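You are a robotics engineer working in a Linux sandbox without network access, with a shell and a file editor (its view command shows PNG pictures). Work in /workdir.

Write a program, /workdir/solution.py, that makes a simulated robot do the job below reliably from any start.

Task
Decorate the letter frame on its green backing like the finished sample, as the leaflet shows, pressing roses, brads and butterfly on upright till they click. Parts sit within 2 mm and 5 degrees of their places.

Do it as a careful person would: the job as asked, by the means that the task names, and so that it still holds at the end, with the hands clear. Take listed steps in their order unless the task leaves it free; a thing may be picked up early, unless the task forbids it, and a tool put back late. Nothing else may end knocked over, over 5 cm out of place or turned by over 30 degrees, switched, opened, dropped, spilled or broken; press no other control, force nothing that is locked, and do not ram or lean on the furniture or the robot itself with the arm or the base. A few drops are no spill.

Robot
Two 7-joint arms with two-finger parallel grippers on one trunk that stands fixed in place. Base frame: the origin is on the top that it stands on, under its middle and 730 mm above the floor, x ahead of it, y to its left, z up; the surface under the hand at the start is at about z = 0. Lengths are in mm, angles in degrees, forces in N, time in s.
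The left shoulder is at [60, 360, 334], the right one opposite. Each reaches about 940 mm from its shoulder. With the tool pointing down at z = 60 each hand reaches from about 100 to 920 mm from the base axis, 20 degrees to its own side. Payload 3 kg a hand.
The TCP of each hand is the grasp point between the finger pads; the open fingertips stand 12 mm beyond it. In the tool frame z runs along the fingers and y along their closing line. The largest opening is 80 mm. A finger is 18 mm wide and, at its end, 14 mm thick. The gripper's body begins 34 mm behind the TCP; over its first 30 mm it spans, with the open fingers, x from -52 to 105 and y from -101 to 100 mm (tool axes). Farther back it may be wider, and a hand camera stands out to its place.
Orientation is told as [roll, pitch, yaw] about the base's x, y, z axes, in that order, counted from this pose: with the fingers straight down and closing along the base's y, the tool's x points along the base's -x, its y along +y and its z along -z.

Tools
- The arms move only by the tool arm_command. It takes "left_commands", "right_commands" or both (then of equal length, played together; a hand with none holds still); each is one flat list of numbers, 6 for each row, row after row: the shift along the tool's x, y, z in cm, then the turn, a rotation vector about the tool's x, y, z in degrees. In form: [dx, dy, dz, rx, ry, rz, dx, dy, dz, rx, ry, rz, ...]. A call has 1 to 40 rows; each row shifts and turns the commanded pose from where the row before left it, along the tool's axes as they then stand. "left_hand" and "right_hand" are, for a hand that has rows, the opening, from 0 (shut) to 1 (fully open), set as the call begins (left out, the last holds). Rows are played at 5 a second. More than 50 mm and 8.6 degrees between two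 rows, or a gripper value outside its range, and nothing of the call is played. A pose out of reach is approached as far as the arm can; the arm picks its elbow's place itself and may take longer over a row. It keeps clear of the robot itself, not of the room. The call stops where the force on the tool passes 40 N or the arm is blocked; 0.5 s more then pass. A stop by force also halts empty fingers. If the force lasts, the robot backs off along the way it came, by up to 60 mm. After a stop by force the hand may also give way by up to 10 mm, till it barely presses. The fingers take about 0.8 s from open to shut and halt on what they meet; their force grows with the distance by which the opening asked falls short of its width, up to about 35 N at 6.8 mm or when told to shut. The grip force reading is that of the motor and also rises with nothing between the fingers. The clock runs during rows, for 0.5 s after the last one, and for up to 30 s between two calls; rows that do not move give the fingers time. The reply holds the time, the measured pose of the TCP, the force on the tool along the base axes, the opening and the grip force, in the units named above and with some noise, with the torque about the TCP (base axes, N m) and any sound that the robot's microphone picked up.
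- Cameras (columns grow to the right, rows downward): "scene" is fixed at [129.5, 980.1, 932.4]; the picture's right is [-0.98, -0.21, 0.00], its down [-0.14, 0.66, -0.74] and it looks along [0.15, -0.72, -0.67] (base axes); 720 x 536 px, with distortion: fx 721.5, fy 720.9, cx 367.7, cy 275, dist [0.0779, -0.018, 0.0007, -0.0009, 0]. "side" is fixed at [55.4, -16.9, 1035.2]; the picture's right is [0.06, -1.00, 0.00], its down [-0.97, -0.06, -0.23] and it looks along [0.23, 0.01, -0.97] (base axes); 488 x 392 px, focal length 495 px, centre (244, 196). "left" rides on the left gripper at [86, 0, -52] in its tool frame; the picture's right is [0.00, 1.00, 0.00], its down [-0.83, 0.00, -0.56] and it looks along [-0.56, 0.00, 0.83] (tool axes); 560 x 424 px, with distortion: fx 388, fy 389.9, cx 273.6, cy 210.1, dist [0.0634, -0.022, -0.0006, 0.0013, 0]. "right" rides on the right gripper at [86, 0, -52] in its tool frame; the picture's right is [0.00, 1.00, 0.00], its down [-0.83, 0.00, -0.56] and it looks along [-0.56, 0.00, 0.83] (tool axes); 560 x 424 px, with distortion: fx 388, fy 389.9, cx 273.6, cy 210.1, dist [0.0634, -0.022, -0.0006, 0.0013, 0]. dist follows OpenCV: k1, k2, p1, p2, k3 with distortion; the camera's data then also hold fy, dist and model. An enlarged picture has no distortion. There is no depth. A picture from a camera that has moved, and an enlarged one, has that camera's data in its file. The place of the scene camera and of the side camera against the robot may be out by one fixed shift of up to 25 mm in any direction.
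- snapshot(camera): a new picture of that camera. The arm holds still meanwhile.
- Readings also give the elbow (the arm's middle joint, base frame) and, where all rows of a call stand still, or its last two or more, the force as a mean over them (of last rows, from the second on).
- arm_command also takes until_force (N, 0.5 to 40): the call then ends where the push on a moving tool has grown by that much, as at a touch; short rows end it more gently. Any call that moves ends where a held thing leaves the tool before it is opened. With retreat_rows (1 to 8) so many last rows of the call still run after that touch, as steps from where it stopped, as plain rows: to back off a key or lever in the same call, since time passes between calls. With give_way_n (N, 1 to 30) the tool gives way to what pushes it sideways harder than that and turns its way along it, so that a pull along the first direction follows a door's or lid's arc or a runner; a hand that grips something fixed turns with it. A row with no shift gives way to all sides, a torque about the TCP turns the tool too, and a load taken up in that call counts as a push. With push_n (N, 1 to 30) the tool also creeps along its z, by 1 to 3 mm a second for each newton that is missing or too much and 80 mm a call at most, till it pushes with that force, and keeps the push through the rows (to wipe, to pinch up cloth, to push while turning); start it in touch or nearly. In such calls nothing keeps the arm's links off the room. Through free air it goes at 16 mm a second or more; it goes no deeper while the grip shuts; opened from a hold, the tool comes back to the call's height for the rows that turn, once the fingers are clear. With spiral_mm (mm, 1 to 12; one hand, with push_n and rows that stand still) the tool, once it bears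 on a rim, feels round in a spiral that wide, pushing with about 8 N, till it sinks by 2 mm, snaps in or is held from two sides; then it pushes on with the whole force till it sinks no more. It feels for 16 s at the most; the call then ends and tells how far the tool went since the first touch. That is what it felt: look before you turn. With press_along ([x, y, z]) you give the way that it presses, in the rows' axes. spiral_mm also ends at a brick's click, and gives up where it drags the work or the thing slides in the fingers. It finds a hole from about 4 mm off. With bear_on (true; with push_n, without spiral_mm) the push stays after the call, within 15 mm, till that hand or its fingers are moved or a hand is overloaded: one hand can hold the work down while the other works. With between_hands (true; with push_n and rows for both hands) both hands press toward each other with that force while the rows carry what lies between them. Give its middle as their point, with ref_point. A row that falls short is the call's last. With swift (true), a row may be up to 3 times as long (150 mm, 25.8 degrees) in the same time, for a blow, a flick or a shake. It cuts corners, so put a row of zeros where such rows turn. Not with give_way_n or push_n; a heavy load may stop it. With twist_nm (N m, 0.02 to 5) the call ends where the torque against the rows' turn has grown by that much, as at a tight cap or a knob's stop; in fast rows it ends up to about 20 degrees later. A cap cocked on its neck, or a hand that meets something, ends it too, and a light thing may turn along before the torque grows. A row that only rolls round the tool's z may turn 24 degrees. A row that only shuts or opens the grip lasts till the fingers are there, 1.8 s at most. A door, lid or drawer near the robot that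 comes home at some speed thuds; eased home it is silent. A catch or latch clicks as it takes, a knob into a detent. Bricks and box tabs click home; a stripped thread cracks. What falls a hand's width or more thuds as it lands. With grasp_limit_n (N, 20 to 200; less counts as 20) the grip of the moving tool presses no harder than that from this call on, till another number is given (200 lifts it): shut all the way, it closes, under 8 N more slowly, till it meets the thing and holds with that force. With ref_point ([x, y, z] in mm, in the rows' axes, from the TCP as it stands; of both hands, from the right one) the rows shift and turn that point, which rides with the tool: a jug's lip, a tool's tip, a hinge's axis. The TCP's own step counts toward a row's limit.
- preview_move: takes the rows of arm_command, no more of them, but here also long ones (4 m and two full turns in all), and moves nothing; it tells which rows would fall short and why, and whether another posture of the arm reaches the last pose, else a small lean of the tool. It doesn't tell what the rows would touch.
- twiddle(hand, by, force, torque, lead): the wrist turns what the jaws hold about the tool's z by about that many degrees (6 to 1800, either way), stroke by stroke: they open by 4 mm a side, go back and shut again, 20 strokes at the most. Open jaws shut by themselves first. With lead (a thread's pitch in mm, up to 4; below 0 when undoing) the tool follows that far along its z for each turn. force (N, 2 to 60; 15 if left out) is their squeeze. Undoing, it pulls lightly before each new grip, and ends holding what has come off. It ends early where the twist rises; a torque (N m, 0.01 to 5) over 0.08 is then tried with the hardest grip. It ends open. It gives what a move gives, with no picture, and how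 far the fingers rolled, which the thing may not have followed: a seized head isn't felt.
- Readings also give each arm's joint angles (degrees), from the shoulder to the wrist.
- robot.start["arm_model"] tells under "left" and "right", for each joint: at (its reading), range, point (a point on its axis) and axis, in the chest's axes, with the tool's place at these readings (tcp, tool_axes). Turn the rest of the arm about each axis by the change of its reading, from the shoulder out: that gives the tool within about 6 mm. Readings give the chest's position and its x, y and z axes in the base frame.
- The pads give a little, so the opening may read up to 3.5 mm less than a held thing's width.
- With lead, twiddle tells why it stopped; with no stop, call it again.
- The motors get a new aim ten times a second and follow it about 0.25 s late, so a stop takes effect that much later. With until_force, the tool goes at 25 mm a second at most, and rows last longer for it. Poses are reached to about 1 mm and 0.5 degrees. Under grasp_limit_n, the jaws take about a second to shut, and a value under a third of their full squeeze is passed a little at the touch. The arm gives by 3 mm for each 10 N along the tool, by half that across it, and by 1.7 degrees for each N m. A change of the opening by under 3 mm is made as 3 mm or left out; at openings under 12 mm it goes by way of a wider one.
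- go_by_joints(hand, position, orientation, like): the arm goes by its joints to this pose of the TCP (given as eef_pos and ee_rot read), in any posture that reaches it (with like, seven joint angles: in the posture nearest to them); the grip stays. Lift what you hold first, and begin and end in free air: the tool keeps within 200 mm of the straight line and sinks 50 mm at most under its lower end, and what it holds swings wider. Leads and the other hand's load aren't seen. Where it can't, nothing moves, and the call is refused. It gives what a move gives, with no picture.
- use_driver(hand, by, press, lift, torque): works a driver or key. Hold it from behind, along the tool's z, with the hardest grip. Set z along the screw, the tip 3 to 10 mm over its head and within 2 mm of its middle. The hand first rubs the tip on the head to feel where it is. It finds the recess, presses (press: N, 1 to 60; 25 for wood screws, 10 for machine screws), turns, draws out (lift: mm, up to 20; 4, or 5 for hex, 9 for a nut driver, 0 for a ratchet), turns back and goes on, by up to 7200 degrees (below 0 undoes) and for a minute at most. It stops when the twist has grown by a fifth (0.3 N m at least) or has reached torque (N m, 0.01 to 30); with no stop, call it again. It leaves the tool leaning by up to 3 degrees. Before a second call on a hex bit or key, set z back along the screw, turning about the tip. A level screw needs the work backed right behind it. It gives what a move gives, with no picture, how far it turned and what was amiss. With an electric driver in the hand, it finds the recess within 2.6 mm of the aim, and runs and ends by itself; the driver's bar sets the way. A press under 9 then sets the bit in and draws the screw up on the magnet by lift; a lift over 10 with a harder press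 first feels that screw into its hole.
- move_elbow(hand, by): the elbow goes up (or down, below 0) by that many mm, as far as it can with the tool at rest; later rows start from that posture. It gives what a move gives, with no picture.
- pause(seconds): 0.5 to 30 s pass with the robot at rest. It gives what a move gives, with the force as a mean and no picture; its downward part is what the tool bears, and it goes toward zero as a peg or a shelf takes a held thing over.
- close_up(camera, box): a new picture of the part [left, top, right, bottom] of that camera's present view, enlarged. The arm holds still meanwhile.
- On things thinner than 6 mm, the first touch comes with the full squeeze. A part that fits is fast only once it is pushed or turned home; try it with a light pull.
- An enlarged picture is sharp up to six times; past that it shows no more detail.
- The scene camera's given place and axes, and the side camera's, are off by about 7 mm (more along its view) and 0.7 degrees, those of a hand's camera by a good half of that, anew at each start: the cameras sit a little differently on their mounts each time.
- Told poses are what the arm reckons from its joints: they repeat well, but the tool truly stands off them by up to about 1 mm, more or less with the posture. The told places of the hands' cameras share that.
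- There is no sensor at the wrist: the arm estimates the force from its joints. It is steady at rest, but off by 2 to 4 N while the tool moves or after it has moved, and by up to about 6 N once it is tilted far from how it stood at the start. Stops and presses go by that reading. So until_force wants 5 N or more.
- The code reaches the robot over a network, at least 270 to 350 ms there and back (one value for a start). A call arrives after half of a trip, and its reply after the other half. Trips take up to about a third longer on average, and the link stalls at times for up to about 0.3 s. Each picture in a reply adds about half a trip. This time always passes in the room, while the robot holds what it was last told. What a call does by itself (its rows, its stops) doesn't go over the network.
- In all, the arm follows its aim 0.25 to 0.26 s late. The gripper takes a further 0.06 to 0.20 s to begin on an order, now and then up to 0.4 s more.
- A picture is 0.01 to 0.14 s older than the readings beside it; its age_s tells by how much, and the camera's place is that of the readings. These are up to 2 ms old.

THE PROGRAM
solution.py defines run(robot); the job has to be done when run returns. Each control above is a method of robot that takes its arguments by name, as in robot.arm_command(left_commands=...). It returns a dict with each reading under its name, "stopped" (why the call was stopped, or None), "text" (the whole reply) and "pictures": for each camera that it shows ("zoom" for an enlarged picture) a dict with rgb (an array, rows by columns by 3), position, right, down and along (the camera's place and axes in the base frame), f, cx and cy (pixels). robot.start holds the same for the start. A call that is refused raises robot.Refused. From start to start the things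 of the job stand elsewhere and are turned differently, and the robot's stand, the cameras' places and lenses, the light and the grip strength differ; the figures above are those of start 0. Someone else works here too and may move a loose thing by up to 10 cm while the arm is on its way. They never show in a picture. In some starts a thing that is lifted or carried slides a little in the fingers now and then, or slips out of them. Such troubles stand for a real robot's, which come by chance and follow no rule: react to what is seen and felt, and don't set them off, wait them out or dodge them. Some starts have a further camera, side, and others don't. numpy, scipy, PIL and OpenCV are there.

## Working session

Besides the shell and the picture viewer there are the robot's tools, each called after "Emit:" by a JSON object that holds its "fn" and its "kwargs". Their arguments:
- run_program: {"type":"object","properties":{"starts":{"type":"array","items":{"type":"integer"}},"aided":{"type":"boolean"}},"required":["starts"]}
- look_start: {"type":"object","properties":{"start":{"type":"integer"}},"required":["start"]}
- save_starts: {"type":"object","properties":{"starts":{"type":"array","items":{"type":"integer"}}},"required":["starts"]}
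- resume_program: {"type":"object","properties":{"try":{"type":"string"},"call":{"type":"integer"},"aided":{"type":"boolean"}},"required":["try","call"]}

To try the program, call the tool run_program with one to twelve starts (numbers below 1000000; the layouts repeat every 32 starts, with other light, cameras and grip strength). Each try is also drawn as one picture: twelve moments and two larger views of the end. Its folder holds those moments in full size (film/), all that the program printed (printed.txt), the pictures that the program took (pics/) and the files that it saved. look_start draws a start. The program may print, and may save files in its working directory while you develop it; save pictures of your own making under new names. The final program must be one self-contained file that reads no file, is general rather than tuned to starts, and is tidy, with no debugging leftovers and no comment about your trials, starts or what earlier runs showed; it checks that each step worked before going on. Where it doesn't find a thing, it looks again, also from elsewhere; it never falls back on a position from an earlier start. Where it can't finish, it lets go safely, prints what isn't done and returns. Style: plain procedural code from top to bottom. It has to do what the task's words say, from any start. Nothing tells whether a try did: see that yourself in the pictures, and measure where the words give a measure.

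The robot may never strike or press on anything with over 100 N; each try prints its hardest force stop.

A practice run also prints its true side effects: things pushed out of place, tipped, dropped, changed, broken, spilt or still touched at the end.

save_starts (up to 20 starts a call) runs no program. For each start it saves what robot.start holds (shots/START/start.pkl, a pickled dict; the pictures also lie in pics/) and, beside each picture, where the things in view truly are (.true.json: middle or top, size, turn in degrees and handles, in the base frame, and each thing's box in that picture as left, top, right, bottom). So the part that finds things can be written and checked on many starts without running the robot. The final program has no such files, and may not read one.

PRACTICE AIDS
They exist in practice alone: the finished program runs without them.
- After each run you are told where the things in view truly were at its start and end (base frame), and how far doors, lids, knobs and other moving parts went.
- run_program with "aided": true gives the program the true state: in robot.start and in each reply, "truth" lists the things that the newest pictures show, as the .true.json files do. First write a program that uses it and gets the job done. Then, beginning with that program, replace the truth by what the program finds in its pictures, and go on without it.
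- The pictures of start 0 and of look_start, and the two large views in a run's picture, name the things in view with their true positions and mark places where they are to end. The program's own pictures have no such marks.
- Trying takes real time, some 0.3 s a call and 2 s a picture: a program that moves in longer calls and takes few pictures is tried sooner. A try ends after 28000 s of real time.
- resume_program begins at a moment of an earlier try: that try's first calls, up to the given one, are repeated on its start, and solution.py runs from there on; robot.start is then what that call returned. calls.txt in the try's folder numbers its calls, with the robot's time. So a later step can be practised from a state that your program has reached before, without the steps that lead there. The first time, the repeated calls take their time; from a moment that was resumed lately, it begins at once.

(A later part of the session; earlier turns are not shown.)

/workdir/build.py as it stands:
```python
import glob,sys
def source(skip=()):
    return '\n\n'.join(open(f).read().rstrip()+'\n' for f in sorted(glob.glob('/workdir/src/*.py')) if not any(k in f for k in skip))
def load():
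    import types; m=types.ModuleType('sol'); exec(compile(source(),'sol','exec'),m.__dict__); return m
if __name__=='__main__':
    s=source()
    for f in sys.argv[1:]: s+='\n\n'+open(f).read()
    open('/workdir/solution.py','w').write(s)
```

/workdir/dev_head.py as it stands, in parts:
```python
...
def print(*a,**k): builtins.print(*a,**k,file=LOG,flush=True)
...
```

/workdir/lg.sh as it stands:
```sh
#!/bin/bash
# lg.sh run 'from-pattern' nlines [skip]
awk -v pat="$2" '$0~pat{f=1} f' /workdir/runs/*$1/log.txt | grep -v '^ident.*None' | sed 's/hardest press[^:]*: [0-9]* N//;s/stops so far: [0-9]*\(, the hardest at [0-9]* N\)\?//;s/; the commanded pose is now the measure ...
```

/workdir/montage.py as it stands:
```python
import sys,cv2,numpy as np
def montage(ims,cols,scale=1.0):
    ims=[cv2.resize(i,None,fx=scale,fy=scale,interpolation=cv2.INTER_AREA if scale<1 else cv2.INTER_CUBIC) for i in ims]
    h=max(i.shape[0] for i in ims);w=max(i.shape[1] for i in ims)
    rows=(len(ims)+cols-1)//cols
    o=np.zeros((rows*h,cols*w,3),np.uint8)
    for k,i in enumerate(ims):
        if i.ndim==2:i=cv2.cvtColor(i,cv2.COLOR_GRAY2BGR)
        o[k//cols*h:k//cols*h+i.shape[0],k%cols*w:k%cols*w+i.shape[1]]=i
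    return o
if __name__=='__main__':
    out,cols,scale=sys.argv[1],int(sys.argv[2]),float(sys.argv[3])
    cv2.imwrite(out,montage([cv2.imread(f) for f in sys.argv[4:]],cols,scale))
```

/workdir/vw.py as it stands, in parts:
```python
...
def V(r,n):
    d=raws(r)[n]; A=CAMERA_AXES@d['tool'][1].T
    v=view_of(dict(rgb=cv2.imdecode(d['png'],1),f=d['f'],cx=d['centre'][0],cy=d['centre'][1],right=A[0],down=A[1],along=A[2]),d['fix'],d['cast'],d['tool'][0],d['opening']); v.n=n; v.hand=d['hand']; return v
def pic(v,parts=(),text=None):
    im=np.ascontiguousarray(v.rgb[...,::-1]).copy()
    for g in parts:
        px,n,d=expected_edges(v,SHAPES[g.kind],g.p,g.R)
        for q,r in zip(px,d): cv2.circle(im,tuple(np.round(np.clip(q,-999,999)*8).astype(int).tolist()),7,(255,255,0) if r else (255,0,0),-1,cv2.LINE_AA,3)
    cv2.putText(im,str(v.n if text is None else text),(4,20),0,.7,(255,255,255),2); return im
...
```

```bash
cd /workdir; ./lg.sh 020_start70 'SEAT steel brad .4' 45; echo; ./lg.sh 020_start101 'SEAT steel brad .4' 140 | tail -32
```

```text
SEAT steel brad [4,-75,8] t 740.2 real 1266 cpu 70 call 453 OK [0,0,0] yaw -0.3 tilt 0.0 [0,0.1,0.3] s0.83 
plan steel brad right [176.4,132,22] yaw 37 lean 0 w 17.8 cost 5.1 direct
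 [454] t744.0 go_ l [340.7,360.6,608.4] [0,-0.3,0.3] F[-0.7,0.1,-0.6] o22.7/0.0 [-1,-42,0,115,0,107,-0] 
 [455] t746.8 go_ r [188.9,140.7,151.8] [0.5,-0.6,36.4] F[2,0.9,0.8] o23.2/0.1 [22,18,52,134,-25,37,57] 
 [456] t747.8 arm r [188.9,140.6,151.8] [0.6,-0.5,36.4] F[2,0.8,0.7] o23.2/0.1 
ident 157 1 [176,132,6] steel brad [175.3,132.2,6] yaw -141.6 tilt 1.1 m53 s0.90 o0.01
plan steel brad right [175.6,132.4,21.9] yaw 38 lean 1 w 17.8 cost 0.0 direct
 [458] t750.4 arm r [175.8,133.4,67.3] [0.2,1.1,38.3] F[3.5,-0.5,0] o27.0/0.1 {'right_hand': 0.34} 
measure [157, 158] steel brad [175.4,132.2,6] yaw -141.6 tilt 0.4 s0.88 moved [0.11,-0.04,0.04] [0.5,-0.7,-0.1]
settle steel brad [175.4,132.2,6] yaw -141.6 tilt 0.0
plan steel brad right [175.4,132.2,22] yaw 38 lean 0 w 17.8 cost 0.2 direct
 [460] t754.5 arm r [175.3,133.2,22.3] [-0.2,0.2,38.3] F[1.7,1.3,-1.7] o27.0/0.0 {'until_force': 8, 'right_hand': 0.34} 
 [461] t757.1 arm r [175.4,133.2,22.4] [-0.2,0.2,38.3] F[1.8,1.3,-1.6] o17.0/29.3 {'grasp_limit_n': 40, 'right_hand': 0.0} 
hold 159 steel brad shift [0.2,0.04,0.04] turn [0.1,-0.3,-0] s0.84 at [0.2,0.1,16.3] axis [0.009,-0.002,-1]
 [463] t760.1 arm r [186.4,142.8,144.5] [-0.2,0.2,38.2] F[2.3,0.7,-3] o17.0/28.8 
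 [464] t762.4 go_ r [190.6,-32.5,81.8] [8.1,19,70.6] F[0.3,3.4,0.8] o16.7/28.4 [-19,45,75,148,-48,56,31] 
REFUSED go_by_joints it found no way there; nothing moved {'hand': 'right', 'position': [274.5899190709457, -117.17619188017883, 167.68719729263225], 'orientation': [-0.2677608381268375, 0.3770437215243649, 89.95790610595195], 'li
 [466] t765.0 arm r [274.8,-117.4,168.2] [-0.3,0.4,89.8] F[2.9,-0.6,-0.7] o16.7/29.4 
 [467] t766.1 arm r [274.8,-117.3,168.2] [-0.3,0.4,89.8] F[2.8,-0.6,-0.8] o16.7/29.0 
base [160] frame [349.38,-105.61,13.57] -90.06 moved [-0.7,-0.01,0] s0.81
 [469] t768.9 arm r [274.9,-132.6,82.6] [-0.1,0.5,89.8] F[2.6,0.6,-2.1] o16.7/29.4 
base [160, 161] frame [349.53,-105.71,13.53] -89.95 moved [0.14,-0.09,-0.04] s0.82
hold 162 steel brad shift [0.25,0.03,0.06] turn [0.1,-0.2,0] s0.85 at [0.4,0.1,16.4] axis [0.012,-0.001,-1]
goal [274.7,-132.4,37.8]
 [472] t773.5 arm r [274.5,-132.8,39.8] [-0.1,0.5,89.8] F[-0.1,2,0.1] o16.7/28.5 {'until_force': 8.0} stopped in row 13 (right hand): the force on the tool changed by as much as was asked; the commanded pose now lies on the row's 
 [473] t775.1 arm r [274.9,-132.6,39.5] [-0.2,0.4,89.8] F[-1.1,1.6,13.5] o16.7/29.2 
 [474] t776.8 arm r [274.8,-133,38] [-0.2,0.4,89.8] F[-2.2,-1.7,22.7] o17.0/28.9 heard: snap 
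 [475] t778.0 arm r [274.8,-133,38.1] [-0.1,0.4,89.8] F[-1.8,0.1,10.4] o17.0/29.1 
 [476] t780.1 arm r [274.9,-133.1,38.1] [-0.1,0.5,89.8] F[0,0.6,-0.5] o23.0/0.0 {'right_hand': 0.29} 
 [477] t782.7 arm r [275.1,-133,88.3] [0,0.4,89.9] F[1.4,1.8,-0.2] o23.0/0.1 
 [479] t784.7 arm r [275.4,-117.8,144.2] [0,0.4,89.9] F[0.2,0.7,-2.1] o23.0/0.1 
measure [163, 164] steel brad [274.7,-134.4,22.1] yaw -99.7 tilt 1.4 s0.75 moved [0.09,-0.01,0.48] [-1.7,0.2,-9.5]
inspect steel brad [274.8,-134.4,22.1] yaw -99.6 tilt 1.2 s0.75 [0.5,1,9.6] clicked
SEAT steel brad [28,-75,8] t 784.7 real 1358 cpu 71 call 480 OK [0,0,0] yaw -9.6 tilt 0.0 [0,0,9.6] s0.75 seems to sit turned
plan teal rose right [224.6,-305.7,26] yaw 19 lean 45 w 23.6 cost 18.7 STAGE
 [481] t788.5 go_ r [259.2,-249.7,71.9] [12,35.1,59.3] F[0.5,4.5,-0.8] o23.0/0.0 [-37,12,64,161,-20,53,-8] 
 [482] t790.9 go_ r [284.1,-292.5,135.3] [3.4,44.7,18.5] F[0.2,2.7,-0.1] o23.0/0.0 [-12,-2,28,155,2,71,-3] 
 [483] t792.0 arm r [284,-292.6,135.2] [3.4,44.8,18.6] F[0.1,2.8,-0.1] o23.0/0.1 
ident 165 1 [222,-306,6] teal rose [222.5,-305.3,6.3] yaw -178.7 tilt 0.9 m98 s0.92 o0.03
plan teal rose right [227.2,-305.2,25.7] yaw 2 lean 55 w 23.6 cost 14.9 STAGE
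 [485] t794.8 arm r [248,-304.4,65.8] [0.7,54.7,2] F[1.4,3.9,1.1] o32.9/0.2 {'right_hand': 0.41} 
measure [165, 166] teal rose [222.5,-305.4,6.4] yaw -178.7 tilt 0.7 s0.91 moved [-0.03,-0.09,-0.02] [-0,-0.1,-0]
settle teal rose [222.6,-305.4,6.4] yaw -178.7 tilt 0.0
plan teal rose right [227.1,-305.3,25.7] yaw 1 lean 54 w 23.6 cost 14.9 STAGE
 [487] t799.1 arm r [227.6,-304.1,26.1] [0.1,54,1.6] F[2.1,2.3,2] o32.9/0.0 {'until_force': 8, 'right_hand': 0.41} 

SEAT steel brad [28,-75,8] t 860.6 real 1662 cpu 63 call 512 OK [0,0,0] yaw -9.9 tilt 0.0 [0,0,9.9] s0.75 seems to sit turned
plan teal rose left [240.5,-319.4,24.2] yaw 154 lean -2 w 23.6 cost 6.2 direct
 [513] t863.8 go_ r [435.1,-153.6,379.1] [-1.6,1,44.8] F[1.3,-0.7,-1.6] o23.9/0.1 [24,-22,5,135,0,68,-16] head pan, tilt: [-1.4, 64] 
 [514] t865.9 go_ r [340.3,-359.2,608.2] [0.2,-0.2,0] F[-0.7,-0.3,-0.6] o23.9/0.0 [0,-42,0,115,0,107,0] head pan, tilt: [-1.4, 64] 
 [515] t869.2 go_ l [500.9,30.2,439.1] [2.4,12,-101.2] F[-2.7,1.6,-0.4] o35.0/0.0 [25,0,16,102,-12,82,-58] head pan, tilt: [-1.4, 64] 
REFUSED go_by_joints it found no way there; nothing moved {'hand': 'left', 'position': [228.43810809849182, -314.0313193770641, 154.267477336839], 'orientation': [-0.14996788625448856, -1.602893035282724, 154.3060561074739], 'like
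 [517] t875.3 arm l [228.2,-314.2,154.7] [0,-1.6,154.2] F[-1,2,-1.9] o35.0/0.0 head pan, tilt: [-1.4, 64] 
 [518] t876.4 arm l [228.2,-314.1,154.6] [0,-1.6,154.2] F[-1,2,-1.8] o35.0/0.1 head pan, tilt: [-1.4, 64] 
ident 167 1 [240,-319,6] teal rose [239.2,-319.8,6.3] yaw 94.1 tilt 0.8 m96 s0.93 o0.02
plan teal rose left [239.5,-319.8,24.5] yaw 154 lean -1 w 23.6 cost 1.6 direct
 [520] t879.2 arm l [239.4,-320.1,69.6] [0.4,-0.5,154.2] F[-2.1,1.3,0.7] o32.0/0.1 {'left_hand': 0.41} head pan, tilt: [-1.4, 64] 
measure [167, 168] teal rose [239.1,-319.7,6] yaw 94.2 tilt 0.9 s0.93 moved [-0.22,0.13,-0.52] [0.1,0.3,0.1]
settle teal rose [239.4,-319.7,6.1] yaw 94.1 tilt 0.0
plan teal rose left [239.4,-319.7,24.1] yaw -26 lean 0 w 23.6 cost 6.3 direct
 [522] t882.0 arm l [226.7,-313.2,145] [0.4,-0.5,154.3] F[-2.1,0.8,-1.4] o32.0/0.0 head pan, tilt: [-1.4, 64] 
 [523] t883.8 go_ l [254.1,-305.4,157.4] [-2.5,-1.7,-168] F[-2.6,0,-1.3] o32.0/0.0 [45,44,36,88,-27,60,-80] head pan, tilt: [-1.4, 64] 
 [524] t886.5 go_ l [252.8,-314.9,150.6] [-1.6,1.3,-97.2] F[-3.1,0.1,-1.7] o32.0/0.1 [52,43,28,87,-21,57,-12] head pan, tilt: [-1.4, 64] 
REFUSED go_by_joints it found no way there; nothing moved {'hand': 'left', 'position': [252.86914963571786, -326.2640746859936, 153.71237845678013], 'orientation': [-0.00012215275320630418, 0.0003709686273432798, -25.9015559874149
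 [526] t890.8 arm l [252.9,-326.7,154] [0.2,-0.1,-25.8] F[-2,-0.4,2.2] o32.0/0.1 head pan, tilt: [-1.4, 64] 
 [527] t891.9 arm l [252.9,-326.6,153.9] [0.2,-0.1,-25.8] F[-2,-0.3,2.3] o32.0/0.1 head pan, tilt: [-1.4, 64] 
ident 169 1 [239,-320,6] teal rose [239.8,-319.1,6.1] yaw 94.3 tilt 1.1 m101 s0.95 o0.02
plan teal rose left [239.5,-319.2,24.1] yaw -26 lean -1 w 23.6 cost 4.4 direct
 [529] t894.8 arm l [239,-319.4,69.5] [0.6,-0.6,-25.8] F[-2.5,-0.5,0.4] o32.0/0.1 {'left_hand': 0.41} head pan, tilt: [-1.4, 64] 
measure [169, 170] teal rose [239.9,-319.3,5.6] yaw 94.2 tilt 0.9 s0.91 moved [0.12,-0.19,-0.52] [-0.5,0,-0.1]
settle teal rose [239.7,-319.2,5.8] yaw 94.1 tilt 0.0
plan teal rose left [239.7,-319.2,23.8] yaw -26 lean 0 w 23.6 cost 2.1 direct
 [531] t899.0 arm l [239.8,-319.4,23.9] [0,0,-25.8] F[-1.1,0.5,0.7] o32.0/0.0 {'until_force': 8, 'left_hand': 0.41} head pan, tilt: [-1.4, 64] 
 [532] t901.7 arm l [239.8,-319.3,24] [0,0,-25.8] F[-1.1,0.5,1] o22.8/21.6 {'grasp_limit_n': 25, 'left_hand': 0.2} head pan, tilt: [-1.4, 64] 
hold 171 teal rose shift [-0,-0.04,0.01] turn [-0,0.2,-0.1] s0.82 at [0.2,-0,18.6] axis [-0.003,-0,-1]
 [534] t904.8 arm l [253.2,-325.7,145.5] [0,0,-25.8] F[-1.4,-0.8,-0.3] o22.8/22.0 head pan, tilt: [-1.4, 64] 
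 [535] t907.2 go_ l [299.4,-252.3,178.5] [-3.4,-1,-74.1] F[-0.4,-1.2,0.1] o22.8/21.7 [43,32,28,102,-14,50,2] head pan, tilt: [-1.4, 64] 
 [536] t909.7 go_ l [332.5,-161.4,194.2] [-1.8,-5,-121.1] F[-2,1,0.5] o22.8/21.9 [30,19,32,119,-7,44,-55] head pan, tilt: [-1.4, 64] 
```

```bash
cd /workdir; ls runs/020_start70 | head -20; ./lg.sh 020_start101 'SEAT brass' 150 | sed 's/head pan.*//' | grep -n -A14 '^goal' | cut -c1-200; python3 montage.py v/a.png 6 1 runs/020_start70/tiles/15[7-9]* runs/020_start70/tiles/16[2-4]*
```

```text
calls.txt
film
film.png
log.txt
pics
printed.txt
solution.py
tiles
views.pkl
21:goal [275.6,-10,37.4]
22- [390] t654.3 arm l [275.7,-10.1,37.9] [0.2,0.1,-104.9] F[-1.4,-1.1,1.5] o17.1/29.3 {'until_force': 8.0} 
23- [391] t656.0 arm l [275.8,-10.5,37.7] [0.3,0.1,-105] F[-2.6,0.5,9.4] o17.1/29.1 
24- [392] t657.6 arm l [275.8,-10.6,37.6] [0.4,0,-105] F[-4.2,1.1,17.1] o17.1/28.8 
25- [393] t659.3 arm l [275.8,-11,35.9] [0.4,0,-105] F[-5.4,2.6,21.1] o17.1/28.6 
26- [394] t661.0 arm l [275.5,-11,34] [0.1,0,-105] F[-5.9,4.6,21.8] o16.9/28.5 
27- [395] t662.6 arm l [275.5,-11,34] [0.1,0,-105] F[-6.5,6.2,27.4] o16.9/29.2 
28- [396] t664.3 arm l [275.5,-10.7,34.1] [0.1,-0.1,-105] F[-2.4,-1.1,3.9] o16.7/28.6 
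29- [397] t666.1 arm l [275.3,-9.7,34.1] [0,-0.1,-105] F[-3.2,-0.4,3.3] o24.0/1.1 {'left_hand': 0.29} 
30- [398] t668.2 arm l [275.3,-8.7,84.5] [0.1,-0.1,-104.9] F[-0.8,-0.8,1.4] o23.6/0.1 
31- [400] t670.5 arm l [271.3,-23.3,143.9] [0.1,-0.1,-105] F[-1.2,1.7,0.6] o23.6/0.1 
32-measure [135, 136] steel brad [276.1,-10.3,22.9] yaw -115.1 tilt 0.0 s0.85 moved [0.65,0.72,3.89] [0.5,-0.5,-25.1]
33-inspect steel brad [276.1,-10.3,22.9] yaw -113.9 tilt 0.0 s0.85 [0.6,0.6,23.9] 
34-Setback: the steel brad does not sit on its pegs
35- [402] t672.9 arm l [271.4,-23.4,144.7] [0.1,-0.1,-105] F[-0.9,1.3,0] o31.7/0.0 {'left_hand': 0.4} 
--
54:goal [276.3,-10.1,37.5]
55- [418] t698.4 arm l [276.3,-10.2,38.8] [-0.3,0.1,-75.3] F[-3.2,1.4,1.7] o17.1/29.0 {'until_force': 8.0} 
56- [419] t700.0 arm l [276.5,-10.5,38.6] [-0.3,0.1,-75.3] F[-4.6,3.6,10.4] o17.1/28.7 
57- [420] t701.7 arm l [276.4,-10.7,38.4] [-0.2,0,-75.3] F[-3.6,6,17.8] o17.1/29.0 
58- [421] t703.4 arm l [276.6,-10.5,36.2] [-0.2,-0.1,-75.3] F[-4,3.9,19.7] o17.1/28.4 
59- [422] t704.9 arm l [276.6,-10.5,36.2] [-0.3,0,-75.3] F[-3.9,1.5,7.5] o17.1/29.7 
60- [423] t707.0 arm l [276.5,-10.4,36.2] [-0.3,0,-75.3] F[-2.9,-0.1,1.2] o23.0/0.1 {'left_hand': 0.29} 
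61- [424] t709.1 arm l [276.3,-10.4,85.7] [-0.3,0,-75.3] F[-1.9,1.6,0.3] o23.0/0.1 
62- [426] t711.4 arm l [280.2,-24.8,144.9] [-0.3,0,-75.3] F[-0.7,0.4,-0.4] o23.0/0.1 
63-measure [143, 144] steel brad [276.2,-10.3,21.5] yaw -88.7 tilt 0.5 s0.82 moved [-0.3,0.05,0.84] [0.3,-0.3,1.4]
64-inspect steel brad [276.2,-10.3,21.6] yaw -88.5 tilt 0.5 s0.82 [0.4,0.5,1.5] clicked
65-SEAT steel brad [4,-75,8] t 711.4 real 1441 cpu 56 call 427 OK [0,0,0] yaw 1.5 tilt 0.5 [0,0,1.5] s0.82 
66-plan steel brad left [168.2,-27.5,18.8] yaw 174 lean 0 w 17.8 cost 30.2 STAGE
67- [428] t714.6 go_ l [214.4,-30.1,146.7] [-0.5,-0.5,-131] F[-1.6,2,0] o23.0/0.0 [66,-1,2,152,2,29,-64] 
68- [429] t716.8 go_ l [153.5,-26.1,147.9] [0.1,0,173.3] F[-0.4,1.8,-1.4] o23.0/0.1 [71,-5,6,157,1,28,-111] 
```

View /workdir/v/a.png

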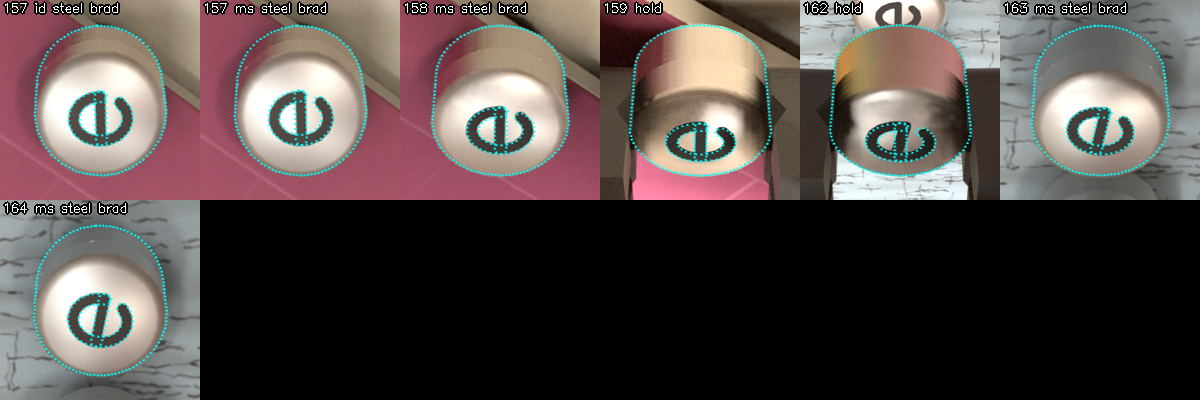

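```bash
cd /workdir; cat > /tmp/a.py <<'E'
import sys; sys.path.insert(0,'/workdir')
from vw import *
ims=[]
for r,n in (('020_start70',159),('020_start70',162)):
    v=V(r,n); ims.append(pic(v))
cv2.imwrite('/workdir/v/a.png',montage(ims,2,1))
E
python3 /tmp/a.py; ./lg.sh 020_start101 'SEAT brass' 22 | sed 's/head pan.*//' | cut -c1-200;  ./lg.sh 020_start101 'SEAT steel brad .4' 107 | sed 's/head pan.*//' | tail -32| cut -c1-200
```

```text
SEAT brass brad [-20,-75,8] t 626.9 real 1127 cpu 53 call 374 OK [0,0,0] yaw 0.1 tilt 0.4 [0,0,0.1] s0.87 
plan steel brad left [343.8,128.8,21.9] yaw -102 lean 1 w 17.8 cost 1.8 direct
 [375] t629.7 go_ l [340.5,112.9,151.2] [0,1.2,-101.8] F[-2.3,-0.6,-0.3] o23.0/0.0 [47,-9,-6,160,-4,29,-57] 
 [376] t630.8 arm l [340.6,113,151.2] [0,1.1,-101.9] F[-2,-1,-0.6] o23.0/0.1 
ident 129 1 [344,129,6] steel brad [342.8,128.7,5.7] yaw -88.6 tilt 9.6 m43 s0.79 o0.00
plan steel brad left [343.9,131.1,21.4] yaw -104 lean -9 w 17.8 cost -1.8 direct
 [378] t633.6 arm l [346,134.5,65.1] [-1.7,-9.3,-103.6] F[-2.7,-0.4,-0.8] o26.9/0.0 {'left_hand': 0.34} 
measure [129, 130] steel brad [342.8,129.5,4.7] yaw -88.0 tilt 3.7 s0.72 moved [0.02,0.8,-0.92] [6,-1.5,0.8]
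settle steel brad [343.3,130.5,5.5] yaw -86.3 tilt 0.0
plan steel brad left [343.3,130.5,21.5] yaw -101 lean 0 w 17.8 cost -2.2 direct
 [380] t637.6 arm l [343.2,130.6,20.6] [0.1,0.2,-101.3] F[-1.9,0.7,0.8] o26.9/0.0 {'until_force': 8, 'left_hand': 0.34} 
 [381] t640.3 arm l [343.1,130.6,20.7] [0,0.2,-101.2] F[-1.9,0.7,0.9] o17.1/29.4 {'grasp_limit_n': 40, 'left_hand': 0.0} 
hold 131 steel brad shift [-0.18,0.06,-0.1] turn [0.1,-0.2,-0.1] s0.77 at [-0.3,0,15.5] axis [0.007,0.002,-1]
 [383] t643.4 arm l [340.6,115.6,144.4] [0,0.1,-101.2] F[-2.3,-0.5,-0.1] o17.1/29.0 
 [384] t645.9 go_ l [271.7,-23.7,167.8] [0.2,-0.1,-104.8] F[-0.2,1.3,-1.1] o17.1/28.9 [46,-2,15,149,1,33,-44] 
 [385] t647.0 arm l [271.7,-23.8,167.7] [0.3,-0.1,-104.8] F[-0.2,1.3,-1] o17.1/28.9 
base [132] frame [350.51,-6.47,14.03] -90.02 moved [0.01,-0.33,0.06] s0.95
 [387] t649.3 arm l [275.3,-9.8,82.1] [-0.2,-0.1,-104.9] F[-2,2.2,0.7] o17.1/29.2 
base [132, 133] frame [350.51,-6.36,13.92] -90.02 moved [0,0.11,-0.11] s0.93
hold 134 steel brad shift [-0.01,-0,-0.05] turn [0.1,-0.2,-0] s0.83 at [-0.3,0,15.4] axis [0.01,0.004,-1]
goal [275.6,-10,37.4]
 [390] t654.3 arm l [275.7,-10.1,37.9] [0.2,0.1,-104.9] F[-1.4,-1.1,1.5] o17.1/29.3 {'until_force': 8.0} 
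 [485] t815.5 arm r [222.2,118.6,22] [0.1,-21.9,-150.2] F[1.3,-2.4,-1.9] o22.9/0.0 {'right_hand': 0.29} 
 [486] t817.8 arm r [230.4,122.9,71.1] [0.1,-21.9,-150.2] F[1,-4.1,-1.1] o22.9/0.0 
 [487] t819.5 arm r [230.7,123.1,151] [0.1,-21.9,-150.2] F[-0.1,-1.6,-1.4] o22.9/0.0 
plan steel brad right [214.9,113.7,24.1] yaw 172 lean 7 w 17.8 cost 2.6 direct
 [488] t822.5 go_ r [191.4,106.3,151.9] [-5.1,6.6,171.6] F[-1.6,-1,-1.3] o22.9/0.1 [11,13,62,142,-36,30,-69] 
 [489] t823.6 arm r [191.3,106.4,151.8] [-5.1,6.5,171.7] F[-1.7,-0.8,-1.4] o22.9/0.1 
ident 159 1 [216,114,6] steel brad [215.3,114.9,5.6] yaw -1.6 tilt 8.4 m44 s0.80 o0.02
plan steel brad right [217.7,114.7,21.5] yaw 178 lean -8 w 17.8 cost -2.1 direct
 [491] t826.4 arm r [220.6,114.9,66.3] [-0.6,-8.6,178.2] F[1.3,-1.8,1.4] o26.9/0.0 {'right_hand': 0.34} 
measure [159, 160] steel brad [216.8,114.7,5.8] yaw -3.4 tilt 1.2 s0.80 moved [1.44,-0.27,0.16] [-1.2,-7.2,-1.7]
settle steel brad [217,114.7,5.9] yaw -1.1 tilt 0.0
plan steel brad right [217,114.7,21.9] yaw 179 lean 0 w 17.8 cost -1.9 direct
 [493] t830.5 arm r [216.8,114.7,22] [-0.1,0.1,178.8] F[1.4,-1.2,-1.1] o26.9/0.0 {'until_force': 8, 'right_hand': 0.34} 
 [494] t833.0 arm r [216.7,114.7,22.1] [-0.1,0.1,178.8] F[1.5,-1.3,-0.6] o17.1/29.1 {'grasp_limit_n': 40, 'right_hand': 0.0} 
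hold 161 steel brad shift [-0.03,0.03,-0.02] turn [0,-0.3,-0] s0.80 at [0,0.1,16.2] axis [0.007,-0.001,-1]
 [496] t836.1 arm r [202.1,114.7,145.1] [-0.1,0.1,178.8] F[1.3,-2.6,-1.1] o17.1/29.0 
 [497] t838.8 go_ r [276.8,-17.6,168.1] [0.3,0.8,90.1] F[0.2,-0.6,-1.7] o16.8/28.8 [50,-7,8,154,1,33,-33] 
 [498] t839.9 arm r [276.8,-17.7,168.1] [0.3,0.8,90] F[0.2,-0.5,-1.9] o16.8/28.6 
base [162] frame [351.12,-5.83,13.71] -89.99 moved [-0.05,0.16,0.08] s0.94
 [500] t842.4 arm r [276,-33.2,83.5] [0.2,0.7,90.1] F[-0.5,-2.3,-1.4] o16.8/28.9 
base [162, 163] frame [351.12,-5.83,13.68] -90.0 moved [-0,-0,-0.03] s0.94
hold 164 steel brad shift [0.17,0.03,0.05] turn [-0,-0.4,-0.1] s0.85 at [0.2,0.1,16.2] axis [0.013,-0.001,-1]
goal [276.1,-32.8,38.4]
 [503] t847.5 arm r [275.8,-32.8,39.6] [0.3,1.3,90] F[0.4,-4.1,3] o16.8/29.0 {'until_force': 8.0} 
 [504] t849.2 arm r [276.1,-32.8,39.5] [0.2,1.2,90.1] F[0,-3.4,7.4] o16.8/29.7 
 [505] t850.9 arm r [276.3,-32.8,39.2] [0.2,1.2,90.1] F[-2.1,-5.7,15.8] o16.8/29.1 
 [506] t852.5 arm r [276.1,-32.6,38.3] [0.2,1.2,90.1] F[-3.4,-9.3,21.5] o16.8/28.5 
 [507] t854.1 arm r [276.1,-32.7,38.3] [0.2,1.2,90.1] F[0.1,-2.6,3.9] o16.9/28.8 
 [508] t856.2 arm r [276,-32.8,38.3] [0.3,1.3,90.1] F[0.5,-3.6,-1.6] o23.9/0.0 {'right_hand': 0.29} 
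 [509] t858.5 arm r [276.5,-33.6,87.9] [0.3,1.2,90.1] F[0.1,-0.7,-0.2] o23.9/0.1 
 [511] t860.6 arm r [276.4,-17.6,145.1] [0.3,1.2,90.1] F[0.4,-2.2,0.9] o23.9/0.0 
measure [165, 166] steel brad [276,-34.2,21.5] yaw -100.1 tilt 2.3 s0.75 moved [-0.11,-0.49,-0.56] [-2,-0.6,-10.3]
```

View /workdir/v/a.png

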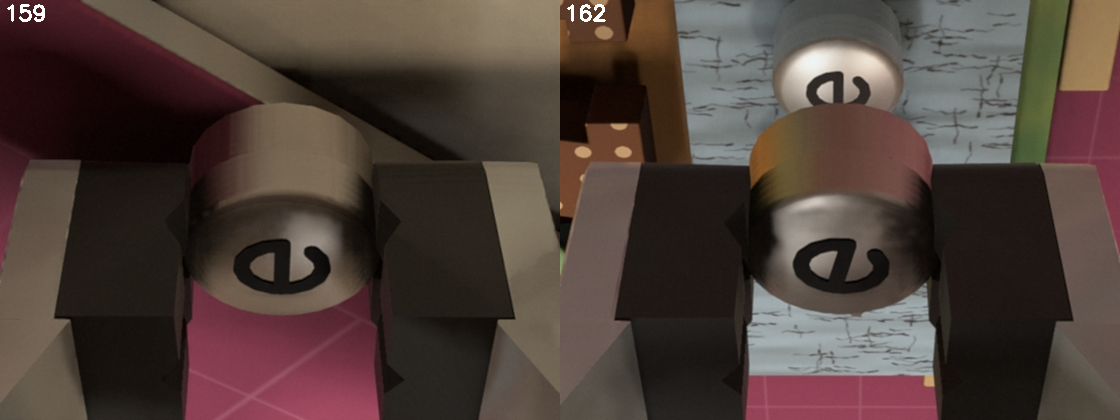

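```bash
cd /workdir; cat > grips.py <<'E'
import re,glob,sys,numpy as np
want=sys.argv[1]
rows=[]
for f in sorted(glob.glob('runs/0[12]*/log.txt')):
    L=open(f).read().split('\n'); yaw=None
    for i,l in enumerate(L):
        m=re.match(r'(measure \[.*?\]|settle) ([a-z ]+) \[.*?\] yaw (\S+) tilt (\S+)',l)
        if m: kind,yaw,tilt=m[2],float(m[3]),float(m[4])
        if 'grasp_limit_n' in l and yaw is not None and want in kind and tilt<5:
            m=re.search(r'\] \[(\S+),(\S+),(\S+)\] F\S+ o([\d.]+)/([\d.]+)',l)
            if not m: continue
            lean=float(m[2]); g=float(m[3]); ops=[]; res=''
            for k in L[i:i+40]:
                if re.search(r"_hand'",k) and 'grasp' not in k: break
                mm=re.search(r' o([\d.]+)/([\d.]+)',k)
                if mm and float(mm[2])>1: ops.append(mm[1])
            for k in L[i:i+45]:
                if k.startswith('inspect'): res=k[k.rindex('['):]; break
                if k.startswith('plan'): break
            rows.append(((g-yaw)%180,f[5:17],kind,round(lean),m[5],' '.join(o for j,o in enumerate(ops) if j==0 or o!=ops[j-1]),res))
for r in sorted(rows,key=lambda r:r[0]%float(sys.argv[2])): print(f'{r[0]:6.1f} {r[0]%float(sys.argv[2]):5.1f}',*r[1:])
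E
python3 grips.py brad 22.5; python3 grips.py pearl 180 | cut -c1-80 | head -30
```

```text
   0.0   0.0 017_start101 steel brad 0 24.7 17.1 17.2 
   0.0   0.0 017_start74/ steel brad 0 21.1 17.0 17.4 
   0.0   0.0 020_start101 brass brad 0 29.0 17.1 [0.8,0.8,0.1] clicked
   0.0   0.0 020_start71/ steel brad 0 35.4 16.9 [0.3,0.2,1.1] clicked
  45.0   0.0 020_start74/ brass brad 0 31.5 17.0 [0.9,0.8,0.3] clicked
   0.1   0.1 020_start70/ brass brad 0 29.1 17.0 17.3 17.0 [0.4,0.2,0.2] clicked
  45.1   0.1 017_start74/ brass brad 0 21.7 17.4 
 135.1   0.1 017_start96/ brass brad 0 22.4 17.4 
   0.1   0.1 020_start81/ steel brad 0 27.1 17.1 [0.2,1.6,0.9] clicked
  73.8   6.3 017_start96/ steel brad 44 22.6 16.8 
 165.0   7.5 020_start70/ steel brad 0 29.5 16.7 [0.5,0.7,0.3] clicked
 165.1   7.6 017_start101 steel brad 0 25.6 16.9 16.7 
 165.1   7.6 020_start101 steel brad 0 29.4 17.1 16.9 16.7 [0.6,0.6,23.9] 
 165.2   7.7 017_start74/ steel brad 0 21.2 17.0 
 165.2   7.7 020_start71/ steel brad 0 36.2 16.6 [0.7,0.6,1.6] clicked
 104.7  14.7 020_start82/ steel brad 54 30.3 16.4 
  14.9  14.9 020_start101 steel brad 0 28.7 17.1 [0.4,0.5,1.5] clicked
  15.0  15.0 020_start71/ steel brad -22 36.0 16.7 
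  15.1  15.1 020_start81/ steel brad 45 26.8 16.8 
 150.1  15.1 020_start82/ steel brad 0 30.3 16.8 [0.2,1.1,0.2] clicked
 150.2  15.2 020_start71/ steel brad 25 36.1 16.9 
  15.2  15.2 020_start81/ steel brad 0 27.2 16.8 [0.2,1.3,0.7] clicked
 134.8  22.3 017_start96/ steel brad 0 22.4 17.4 
 179.8  22.3 020_start74/ steel brad 0 31.0 17.0 [0.1,0.4,0.4] clicked
 179.8  22.3 020_start82/ steel brad 0 30.6 17.0 16.9 17.0 [0.4,1.0,1.2] clicked
 179.9  22.4 020_start70/ steel brad 0 29.3 17.0 16.7 17.0 [0.5,1.0,9.6] clicked
 179.9  22.4 017_start101 brass brad 0 23.7 17.1 17.3 
 179.9  22.4 017_start96/ steel brad 0 22.1 17.1 17.4 
 179.9  22.4 020_start101 steel brad 0 29.1 17.1 16.8 16.9 [0.3,0.8,9.9] clicked
 179.9  22.4 020_start71/ brass brad 0 36.3 16.9 [0.9,0.3,0.4] clicked
 179.9  22.4 020_start74/ steel brad 0 30.7 17.0 [0.2,0.6,0.4] clicked
 134.9  22.4 020_start81/ brass brad 0 27.2 17.1 [0.1,0.9,0.1] clicked
 179.9  22.4 020_start82/ brass brad 0 30.0 17.0 [0.5,0.1,0.2] clicked
   0.1   0.1 017_start96/ pearl 0 21.2 12.9 13.2 
   0.5   0.5 020_start71/ pearl 54 35.9 12.5 
  15.0  15.0 020_start81/ pearl 0 27.3 12.6 [0.4,0.7,0.1] clicked
  15.1  15.1 017_start101 pearl 0 26.1 12.8 12.7 12.8 
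  15.1  15.1 020_start81/ pearl 0 27.5 12.9 [0.9,0.8,0.1] clicked
  59.8  59.8 020_start71/ pearl 0 36.3 12.7 [0.6,0.5,0.2] clicked
  74.9  74.9 020_start82/ pearl 0 29.8 12.5 [0.4,0.2,0.2] clicked
  75.0  75.0 020_start101 pearl 0 28.6 12.8 [0.8,0.5,0.0] clicked
  75.1  75.1 017_start96/ pearl 0 22.0 12.9 13.2 
  75.1  75.1 020_start70/ pearl 0 28.8 12.7 [0.4,0.2,0.2] clicked
  75.2  75.2 020_start74/ pearl 0 31.5 12.6 [1.4,1.1,0.1] clicked
  75.2  75.2 017_start74/ pearl 0 21.7 12.6 12.9 
 104.9 104.9 017_start101 pearl 0 21.0 12.7 12.8 
 105.0 105.0 020_start74/ pearl 0 31.1 12.6 [0.9,0.3,0.0] clicked
 105.1 105.1 020_start82/ pearl 0 29.7 12.7 12.6 12.7 [0.4,0.3,0.1] clicked
 105.1 105.1 017_start74/ pearl 0 22.1 12.6 12.9 
 134.8 134.8 020_start101 pearl 0 28.7 12.7 [1.3,1.3,0.3] clicked
 165.0 165.0 020_start70/ pearl 0 29.7 12.7 [0.6,0.2,0.4] clicked
 165.1 165.1 020_start71/ pearl 0 36.2 12.5 [0.6,1.1,0.0] clicked
```

```bash
cd /workdir; python3 grips.py teal 22.5 | cut -c1-100; python3 grips.py pink 22.5| cut -c1-100;  python3 grips.py cream 22.5| cut -c1-130; python3 grips.py collar 72| cut -c1-130
```

```text
 135.0   0.0 017_start74/ teal rose 0 23.5 22.2 22.6 
  90.0   0.0 017_start96/ teal rose 0 24.6 22.7 23.2 
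 135.0   0.0 020_start70/ teal rose 0 22.7 22.4 22.7 [0.3,0.6,0.4] clicked
  45.0   0.0 020_start81/ teal rose 0 18.3 22.5 22.8 [0.5,0.4,0.5] clicked
  90.0   0.0 020_start82/ teal rose 0 22.6 22.6 23.1 [0.9,1.2,0.2] clicked
  45.0   0.0 020_start70/ teal rose 45 22.4 22.1 
  45.1   0.1 020_start82/ teal rose 0 23.6 22.0 22.4 [0.9,0.5,0.1] clicked
  45.2   0.2 020_start101 teal rose 0 22.2 22.4 22.8 [0.3,0.3,0.4] clicked
   0.3   0.3 020_start70/ teal rose 54 23.1 22.4 
 119.8   7.3 020_start70/ teal rose 0 22.6 22.7 22.4 22.7 [0.4,0.4,2.9] clicked
  75.0   7.5 020_start70/ teal rose 0 22.6 22.4 22.7 [0.2,0.6,0.4] clicked
  75.1   7.6 020_start82/ teal rose 0 22.4 22.0 22.4 [0.4,0.6,0.5] clicked
  30.1   7.6 020_start82/ teal rose 54 23.4 22.5 
 120.2   7.7 017_start74/ teal rose 0 22.9 22.6 22.9 
 120.2   7.7 020_start74/ teal rose 0 23.7 22.2 22.9 [0.5,0.9,0.5] clicked
 104.8  14.8 020_start71/ teal rose 0 22.5 22.3 22.7 [0.2,0.8,0.2] clicked
 104.8  14.8 020_start81/ teal rose 0 18.1 22.5 22.8 [0.4,1.5,0.0] clicked
 104.9  14.9 020_start81/ teal rose 0 19.1 22.5 22.8 [0.7,0.4,0.1] clicked
  59.9  14.9 020_start101 teal rose 0 22.8 22.8 23.2 [0.1,0.4,0.4] clicked
 104.9  14.9 020_start74/ teal rose 0 24.2 22.2 22.6 [0.3,0.8,0.1] clicked
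 105.0  15.0 017_start74/ teal rose -1 24.0 22.2 22.6 
 105.0  15.0 017_start96/ teal rose 0 24.6 22.1 22.7 
 105.0  15.0 020_start71/ teal rose 0 20.7 22.4 22.8 [0.5,0.3,1.9] clicked
  60.1  15.1 020_start101 teal rose 0 21.6 22.8 23.2 [0.6,1.0,0.1] clicked
  44.8  22.3 020_start81/ teal rose 54 18.4 22.5 
  44.8  22.3 020_start74/ teal rose 0 24.2 22.2 22.6 [0.7,1.9,1.3] clicked
 134.8  22.3 017_start96/ teal rose 0 24.7 22.1 22.7 
 134.9  22.4 020_start71/ teal rose 0 23.3 22.3 22.4 22.8 [0.7,0.8,0.3] clicked
  45.1   0.1 020_start70/ pink rose 0 22.1 30.0 30.5 [0.3,0.6,0.2] clicked
  90.1   0.1 020_start82/ pink rose 0 23.4 30.6 31.3 [0.5,0.6,0.4] clicked
  45.2   0.2 020_start81/ pink rose 0 15.7 30.3 30.6 [0.8,0.4,0.4] clicked
  90.2   0.2 020_start81/ pink rose 45 18.5 30.9 
  30.0   7.5 020_start70/ pink rose 45 22.7 30.5 
  59.9  14.9 020_start71/ pink rose 0 22.5 30.6 31.3 [0.2,0.7,0.1] clicked
  60.0  15.0 017_start96/ pink rose 0 23.9 30.5 31.4 
 105.1  15.1 017_start74/ pink rose -1 23.6 30.0 30.7 
  60.2  15.2 020_start101 pink rose 0 22.1 30.8 30.7 31.4 [0.5,0.5,0.0] clicked
 105.3  15.3 020_start71/ pink rose 54 22.4 29.9 
  89.8  22.3 020_start74/ pink rose 0 23.7 30.3 31.4 [0.4,0.8,0.1] clicked
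 135.0   0.0 017_start96/ cream rose -1 18.9 16.2 
  90.1   0.1 020_start82/ cream rose 0 1.4 30.6 35.0 [0.7,2.6,0.5] 
 135.2   0.2 020_start74/ cream rose 0 2.6 31.1 30.7 31.1 34.0 [1.1,0.6,0.8] clicked
  59.7  14.7 020_start71/ cream rose 0 3.6 28.6 30.4 34.9 [0.2,0.6,2.7] 
 104.9  14.9 020_start70/ cream rose 0 2.8 31.3 31.6 31.3 34.3 [0.4,1.3,0.2] clicked
  60.0  15.0 020_start71/ cream rose 0 2.8 28.7 29.2 
  60.0  15.0 020_start81/ cream rose 0 1.3 31.2 35.1 [0.4,0.6,4.6] 
 105.0  15.0 020_start81/ cream rose -1 12.0 34.5 [0.2,1.2,1.0] 
  15.1  15.1 020_start82/ cream rose 45 3.2 31.3 31.1 30.9 31.1 
  60.2  15.2 020_start101 cream rose 0 1.5 30.9 35.1 [0.1,1.4,0.7] clicked
 163.2  19.2 020_start74/ collar 54 3.1 44.4 
  91.2  19.2 020_start77/ collar 0 12.2 38.9 
  91.2  19.2 020_start82/ collar 0 13.3 38.2 [0.7,2.5,0.9] 
 163.3  19.3 020_start101 collar 0 3.1 45.0 44.9 [0.2,0.4,0.1] 
  19.4  19.4 020_start101 collar 0 3.2 44.8 44.9 [0.2,0.5,0.3] 
  19.4  19.4 020_start77/ collar 0 6.4 42.7 [0.6,0.6,1.1] 
  91.4  19.4 020_start81/ collar 0 2.7 44.7 [0.9,0.5,0.1] 
  91.5  19.5 020_start70/ collar 0 4.0 44.3 [0.4,0.3,0.1] 
 163.5  19.5 020_start70/ collar 45 3.5 44.8 44.6 44.8 44.6 
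  19.6  19.6 020_start71/ collar 0 3.8 44.2 [1.0,0.5,0.5] 
  55.2  55.2 020_start70/ collar 0 4.1 44.8 [0.6,0.6,0.6] 
  55.3  55.3 020_start74/ collar 0 3.4 44.8 [0.8,0.8,0.1] 
  55.4  55.4 020_start71/ collar 0 5.7 42.0 41.8 [1.4,1.3,0.5] 
  55.4  55.4 020_start74/ collar 0 3.5 44.8 [1.3,1.5,0.5] 
  55.4  55.4 020_start81/ collar 0 2.9 45.0 [0.5,0.3,0.3] 
  55.4  55.4 020_start82/ collar 0 3.7 44.6 [0.8,0.5,0.4] 
```

```bash
cd /workdir; ./lg.sh 020_start82 'SEAT butterfly' 52 | sed 's/head pan.*//' | cut -c1-190; grep -i -B1 -A3 broken runs/020_start82/printed.txt | head; cat runs/020_start82/calls.txt | sed -n 218,224p | cut -c1-250
```

```text
SEAT butterfly [0,81,8] t 330.0 real 525 cpu 39 call 212 OK [0,0,0] yaw 0.2 tilt 0.0 [0,0,0.2] s0.76 
plan collar left [312.3,-254.8,20.4] yaw -82 lean 2 w 48.5 cost 2.1 direct
 [213] t334.2 go_ r [340.8,-360.1,608.1] [0,-0.3,0] F[2.4,0,-1.4] o50.4/0.0 [-0,-42,0,115,0,107,-0] 
 [214] t336.5 go_ l [439,215.2,524.8] [5.9,5.5,-18.1] F[0,-3.8,0.5] o80.0/0.1 [11,-23,10,113,-2,96,1] 
 [215] t340.0 go_ l [313.7,-271.5,150] [0.7,2.1,-81.6] F[1.7,-0.1,3.3] o80.0/0.0 [50,38,22,94,-18,54,-2] 
 [216] t341.1 arm l [313.7,-271.5,150.1] [0.7,2.1,-81.6] F[1.7,0,3.2] o80.0/0.1 
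ident 83 1 [310,-255,6] collar [310.4,-254.9,6.6] yaw 7.1 tilt 0.7 m165 s0.94 o0.03
plan collar left [312.8,-254.4,20.6] yaw -81 lean -1 w 48.5 cost -2.9 direct
 [218] t343.3 arm l [312.6,-253.8,66.1] [0.3,-0.7,-81.7] F[1.4,-2.4,0.8] o58.0/0.0 {'left_hand': 0.72} 
measure [83, 84] collar [310.3,-255.2,5.7] yaw 7.1 tilt 0.9 s0.88 moved [-0.05,-0.3,-0.87] [-0.2,-0,-0]
settle collar [310.3,-255,5.9] yaw 7.1 tilt 0.0
plan collar left [312.7,-254.6,19.9] yaw -82 lean 0 w 48.5 cost -2.9 direct
 [220] t347.2 arm l [312.7,-254.5,20.2] [0.1,0,-81.7] F[0.7,-2.6,2.7] o58.0/0.1 {'until_force': 8, 'left_hand': 0.72} 
 [221] t349.0 arm l [312.8,-254.5,20.5] [0.1,0,-81.7] F[0.6,-2.5,3] o38.2/13.3 {'grasp_limit_n': 25, 'left_hand': 0.54} heard: crack stopped in row 3 (left hand): the held thing left the too
hold 85 collar shift [0.08,-0,0.04] turn [0.1,-0.1,0.1] s0.52 at [-0,-2.5,14.4] axis [0.001,0.004,-1]
 [223] t352.0 arm l [314.1,-269.8,145.1] [0.1,0,-81.6] F[1.2,0.1,1.5] o43.3/0.8 
 [224] t354.0 go_ l [404.3,-71,167.3] [0.4,-0.3,-34.6] F[0.7,-3.6,0.8] o43.3/0.3 [36,15,15,127,-7,39,22] 
 [225] t355.0 arm l [404.4,-71.1,167.2] [0.5,-0.3,-34.7] F[0.7,-3.6,0.9] o43.3/0.4 
base [86] frame [350.77,-4.49,14.06] -89.78 moved [0.05,-0.18,0.49] s0.92
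 [227] t357.1 arm l [392.8,-61.8,81.9] [0.5,0,-34.6] F[0.5,-1.5,1.9] o43.3/0.3 
base [86, 87] frame [350.88,-4.44,13.88] -89.79 moved [0.11,0.05,-0.18] s0.90
hold 88 collar shift [-0.08,0.01,-0.01] turn [0,0,-0] s0.48 at [-0.1,-2.5,14.4] axis [0.001,0.004,-1]
goal [392.4,-62.2,36.6]
 [230] t362.0 arm l [392.6,-62.2,36.5] [0.5,0,-34.6] F[-1.3,-1.7,3.2] o43.3/0.3 {'until_force': 8.0} 
 [231] t363.7 arm l [392.6,-62.2,36.6] [0.5,0,-34.6] F[-1.3,-1.7,3.1] o53.3/0.1 {'left_hand': 0.67} 
 [232] t365.9 arm l [392.5,-62.2,87.1] [0.5,-0.1,-34.6] F[-0.1,-0.9,-0.8] o53.3/0.0 
 [234] t368.2 arm l [404.8,-70.9,145.4] [0.5,0,-34.6] F[2.9,-0.4,0.1] o53.3/0.0 
measure [89, 90] collar [392,-64.6,20.5] yaw 53.9 tilt 4.0 s0.49 moved [0.66,-0.35,-1.3] [-4.2,0.8,-0.1]
inspect collar [391.7,-64.8,20.6] yaw 53.3 tilt 2.8 s0.48 [0.7,2.5,0.9] 
SEAT collar [60,40,8] t 368.2 real 573 cpu 41 call 235 OK [0,0,0] yaw -0.9 tilt 0.0 [0,0,0.9] s0.48 
plan collar left [384.1,-170.8,20.4] yaw -93 lean 1 w 48.5 cost 1.1 direct
 [236] t371.3 go_ l [382.3,-186.9,150.2] [0.5,1.3,-93] F[1.6,0,2] o53.3/0.0 [37,31,25,107,-18,47,-22] 
 [237] t372.3 arm l [382.6,-186.6,150.4] [0.5,1.2,-92.8] F[1.5,0.1,1.9] o53.3/0.0 
ident 91 1 [387,-171,6] collar [387.4,-171,6.5] yaw 31.8 tilt 0.8 m162 s0.93 o0.03
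plan collar left [384.8,-170.6,20.7] yaw -93 lean 0 w 48.5 cost -2.9 direct
 [239] t374.6 arm l [385.1,-170.4,66.2] [0.3,-0.3,-92.8] F[-1.8,-0.9,2.1] o57.3/0.1 {'left_hand': 0.72} 
measure [91, 92] collar [387.3,-171.4,5.4] yaw 31.7 tilt 1.2 s0.86 moved [-0.07,-0.53,-1.38] [-0.8,0.2,-0.1]
settle collar [387.3,-171.1,5.7] yaw 31.8 tilt 0.0
plan collar left [384.8,-170.9,19.7] yaw -93 lean 0 w 48.5 cost -2.9 direct
 [241] t378.6 arm l [385.2,-170.3,19.6] [-0.1,-0.1,-92.8] F[2.2,0.3,3] o57.3/0.0 {'until_force': 8, 'left_hand': 0.72} 
 [242] t381.3 arm l [385.3,-170.3,19.8] [-0.1,-0.1,-92.8] F[2.3,0.2,3.3] o44.6/3.7 {'grasp_limit_n': 25, 'left_hand': 0.54} 
hold 93 collar shift [0.03,0.13,0.04] turn [0.1,-0.3,0.1] s0.61 at [-0.7,2.7,13.9] axis [0.003,-0.001,-1]
 [244] t384.2 arm l [385.3,-185.4,145.1] [-0.1,-0.1,-92.8] F[1.2,0.4,1.2] o44.6/3.6 
 [245] t387.3 go_ l [326.6,40.2,166.2] [0.1,0.3,-70.3] F[1.1,-1.8,0.8] o44.6/3.9 [36,-5,15,153,2,32,-21] 
 [246] t388.3 arm l [326.6,40.2,166.2] [0.1,0.3,-70.3] F[0.9,-1.7,0.9] o44.6/3.6 
base [94] frame [351,-4.18,13.62] -89.77 moved [0.12,0.26,-0.26] s0.91
 [248] t390.4 arm l [321.6,54.8,80.8] [0.1,0.3,-70.4] F[0.6,-1.9,2.1] o44.6/4.1 
base [94, 95] frame [351.02,-4.18,13.64] -89.78 moved [0.02,-0,0.02] s0.92
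hold 96 collar shift [0.01,0,0.03] turn [-0,-0.1,0.1] s0.58 at [-0.7,2.7,14] axis [0.005,-0,-1]
goal [322,55.4,35.8]
 [251] t395.3 arm l [322.3,54.7,35.7] [0.1,0.3,-70.4] F[0.8,-1.2,2.9] o44.6/3.8 {'until_force': 8.0} 
 [252] t397.0 arm l [322.3,54.8,35.7] [0.1,0.3,-70.4] F[0.8,-1.2,2.9] o53.6/0.1 {'left_hand': 0.67} 
218 343.3 s arm_command
219 343.6 s close_up
220 347.2 s arm_command
221 349.0 s arm_command
222 349.3 s close_up
223 352.0 s arm_command
224 354.0 s go_by_joints
```

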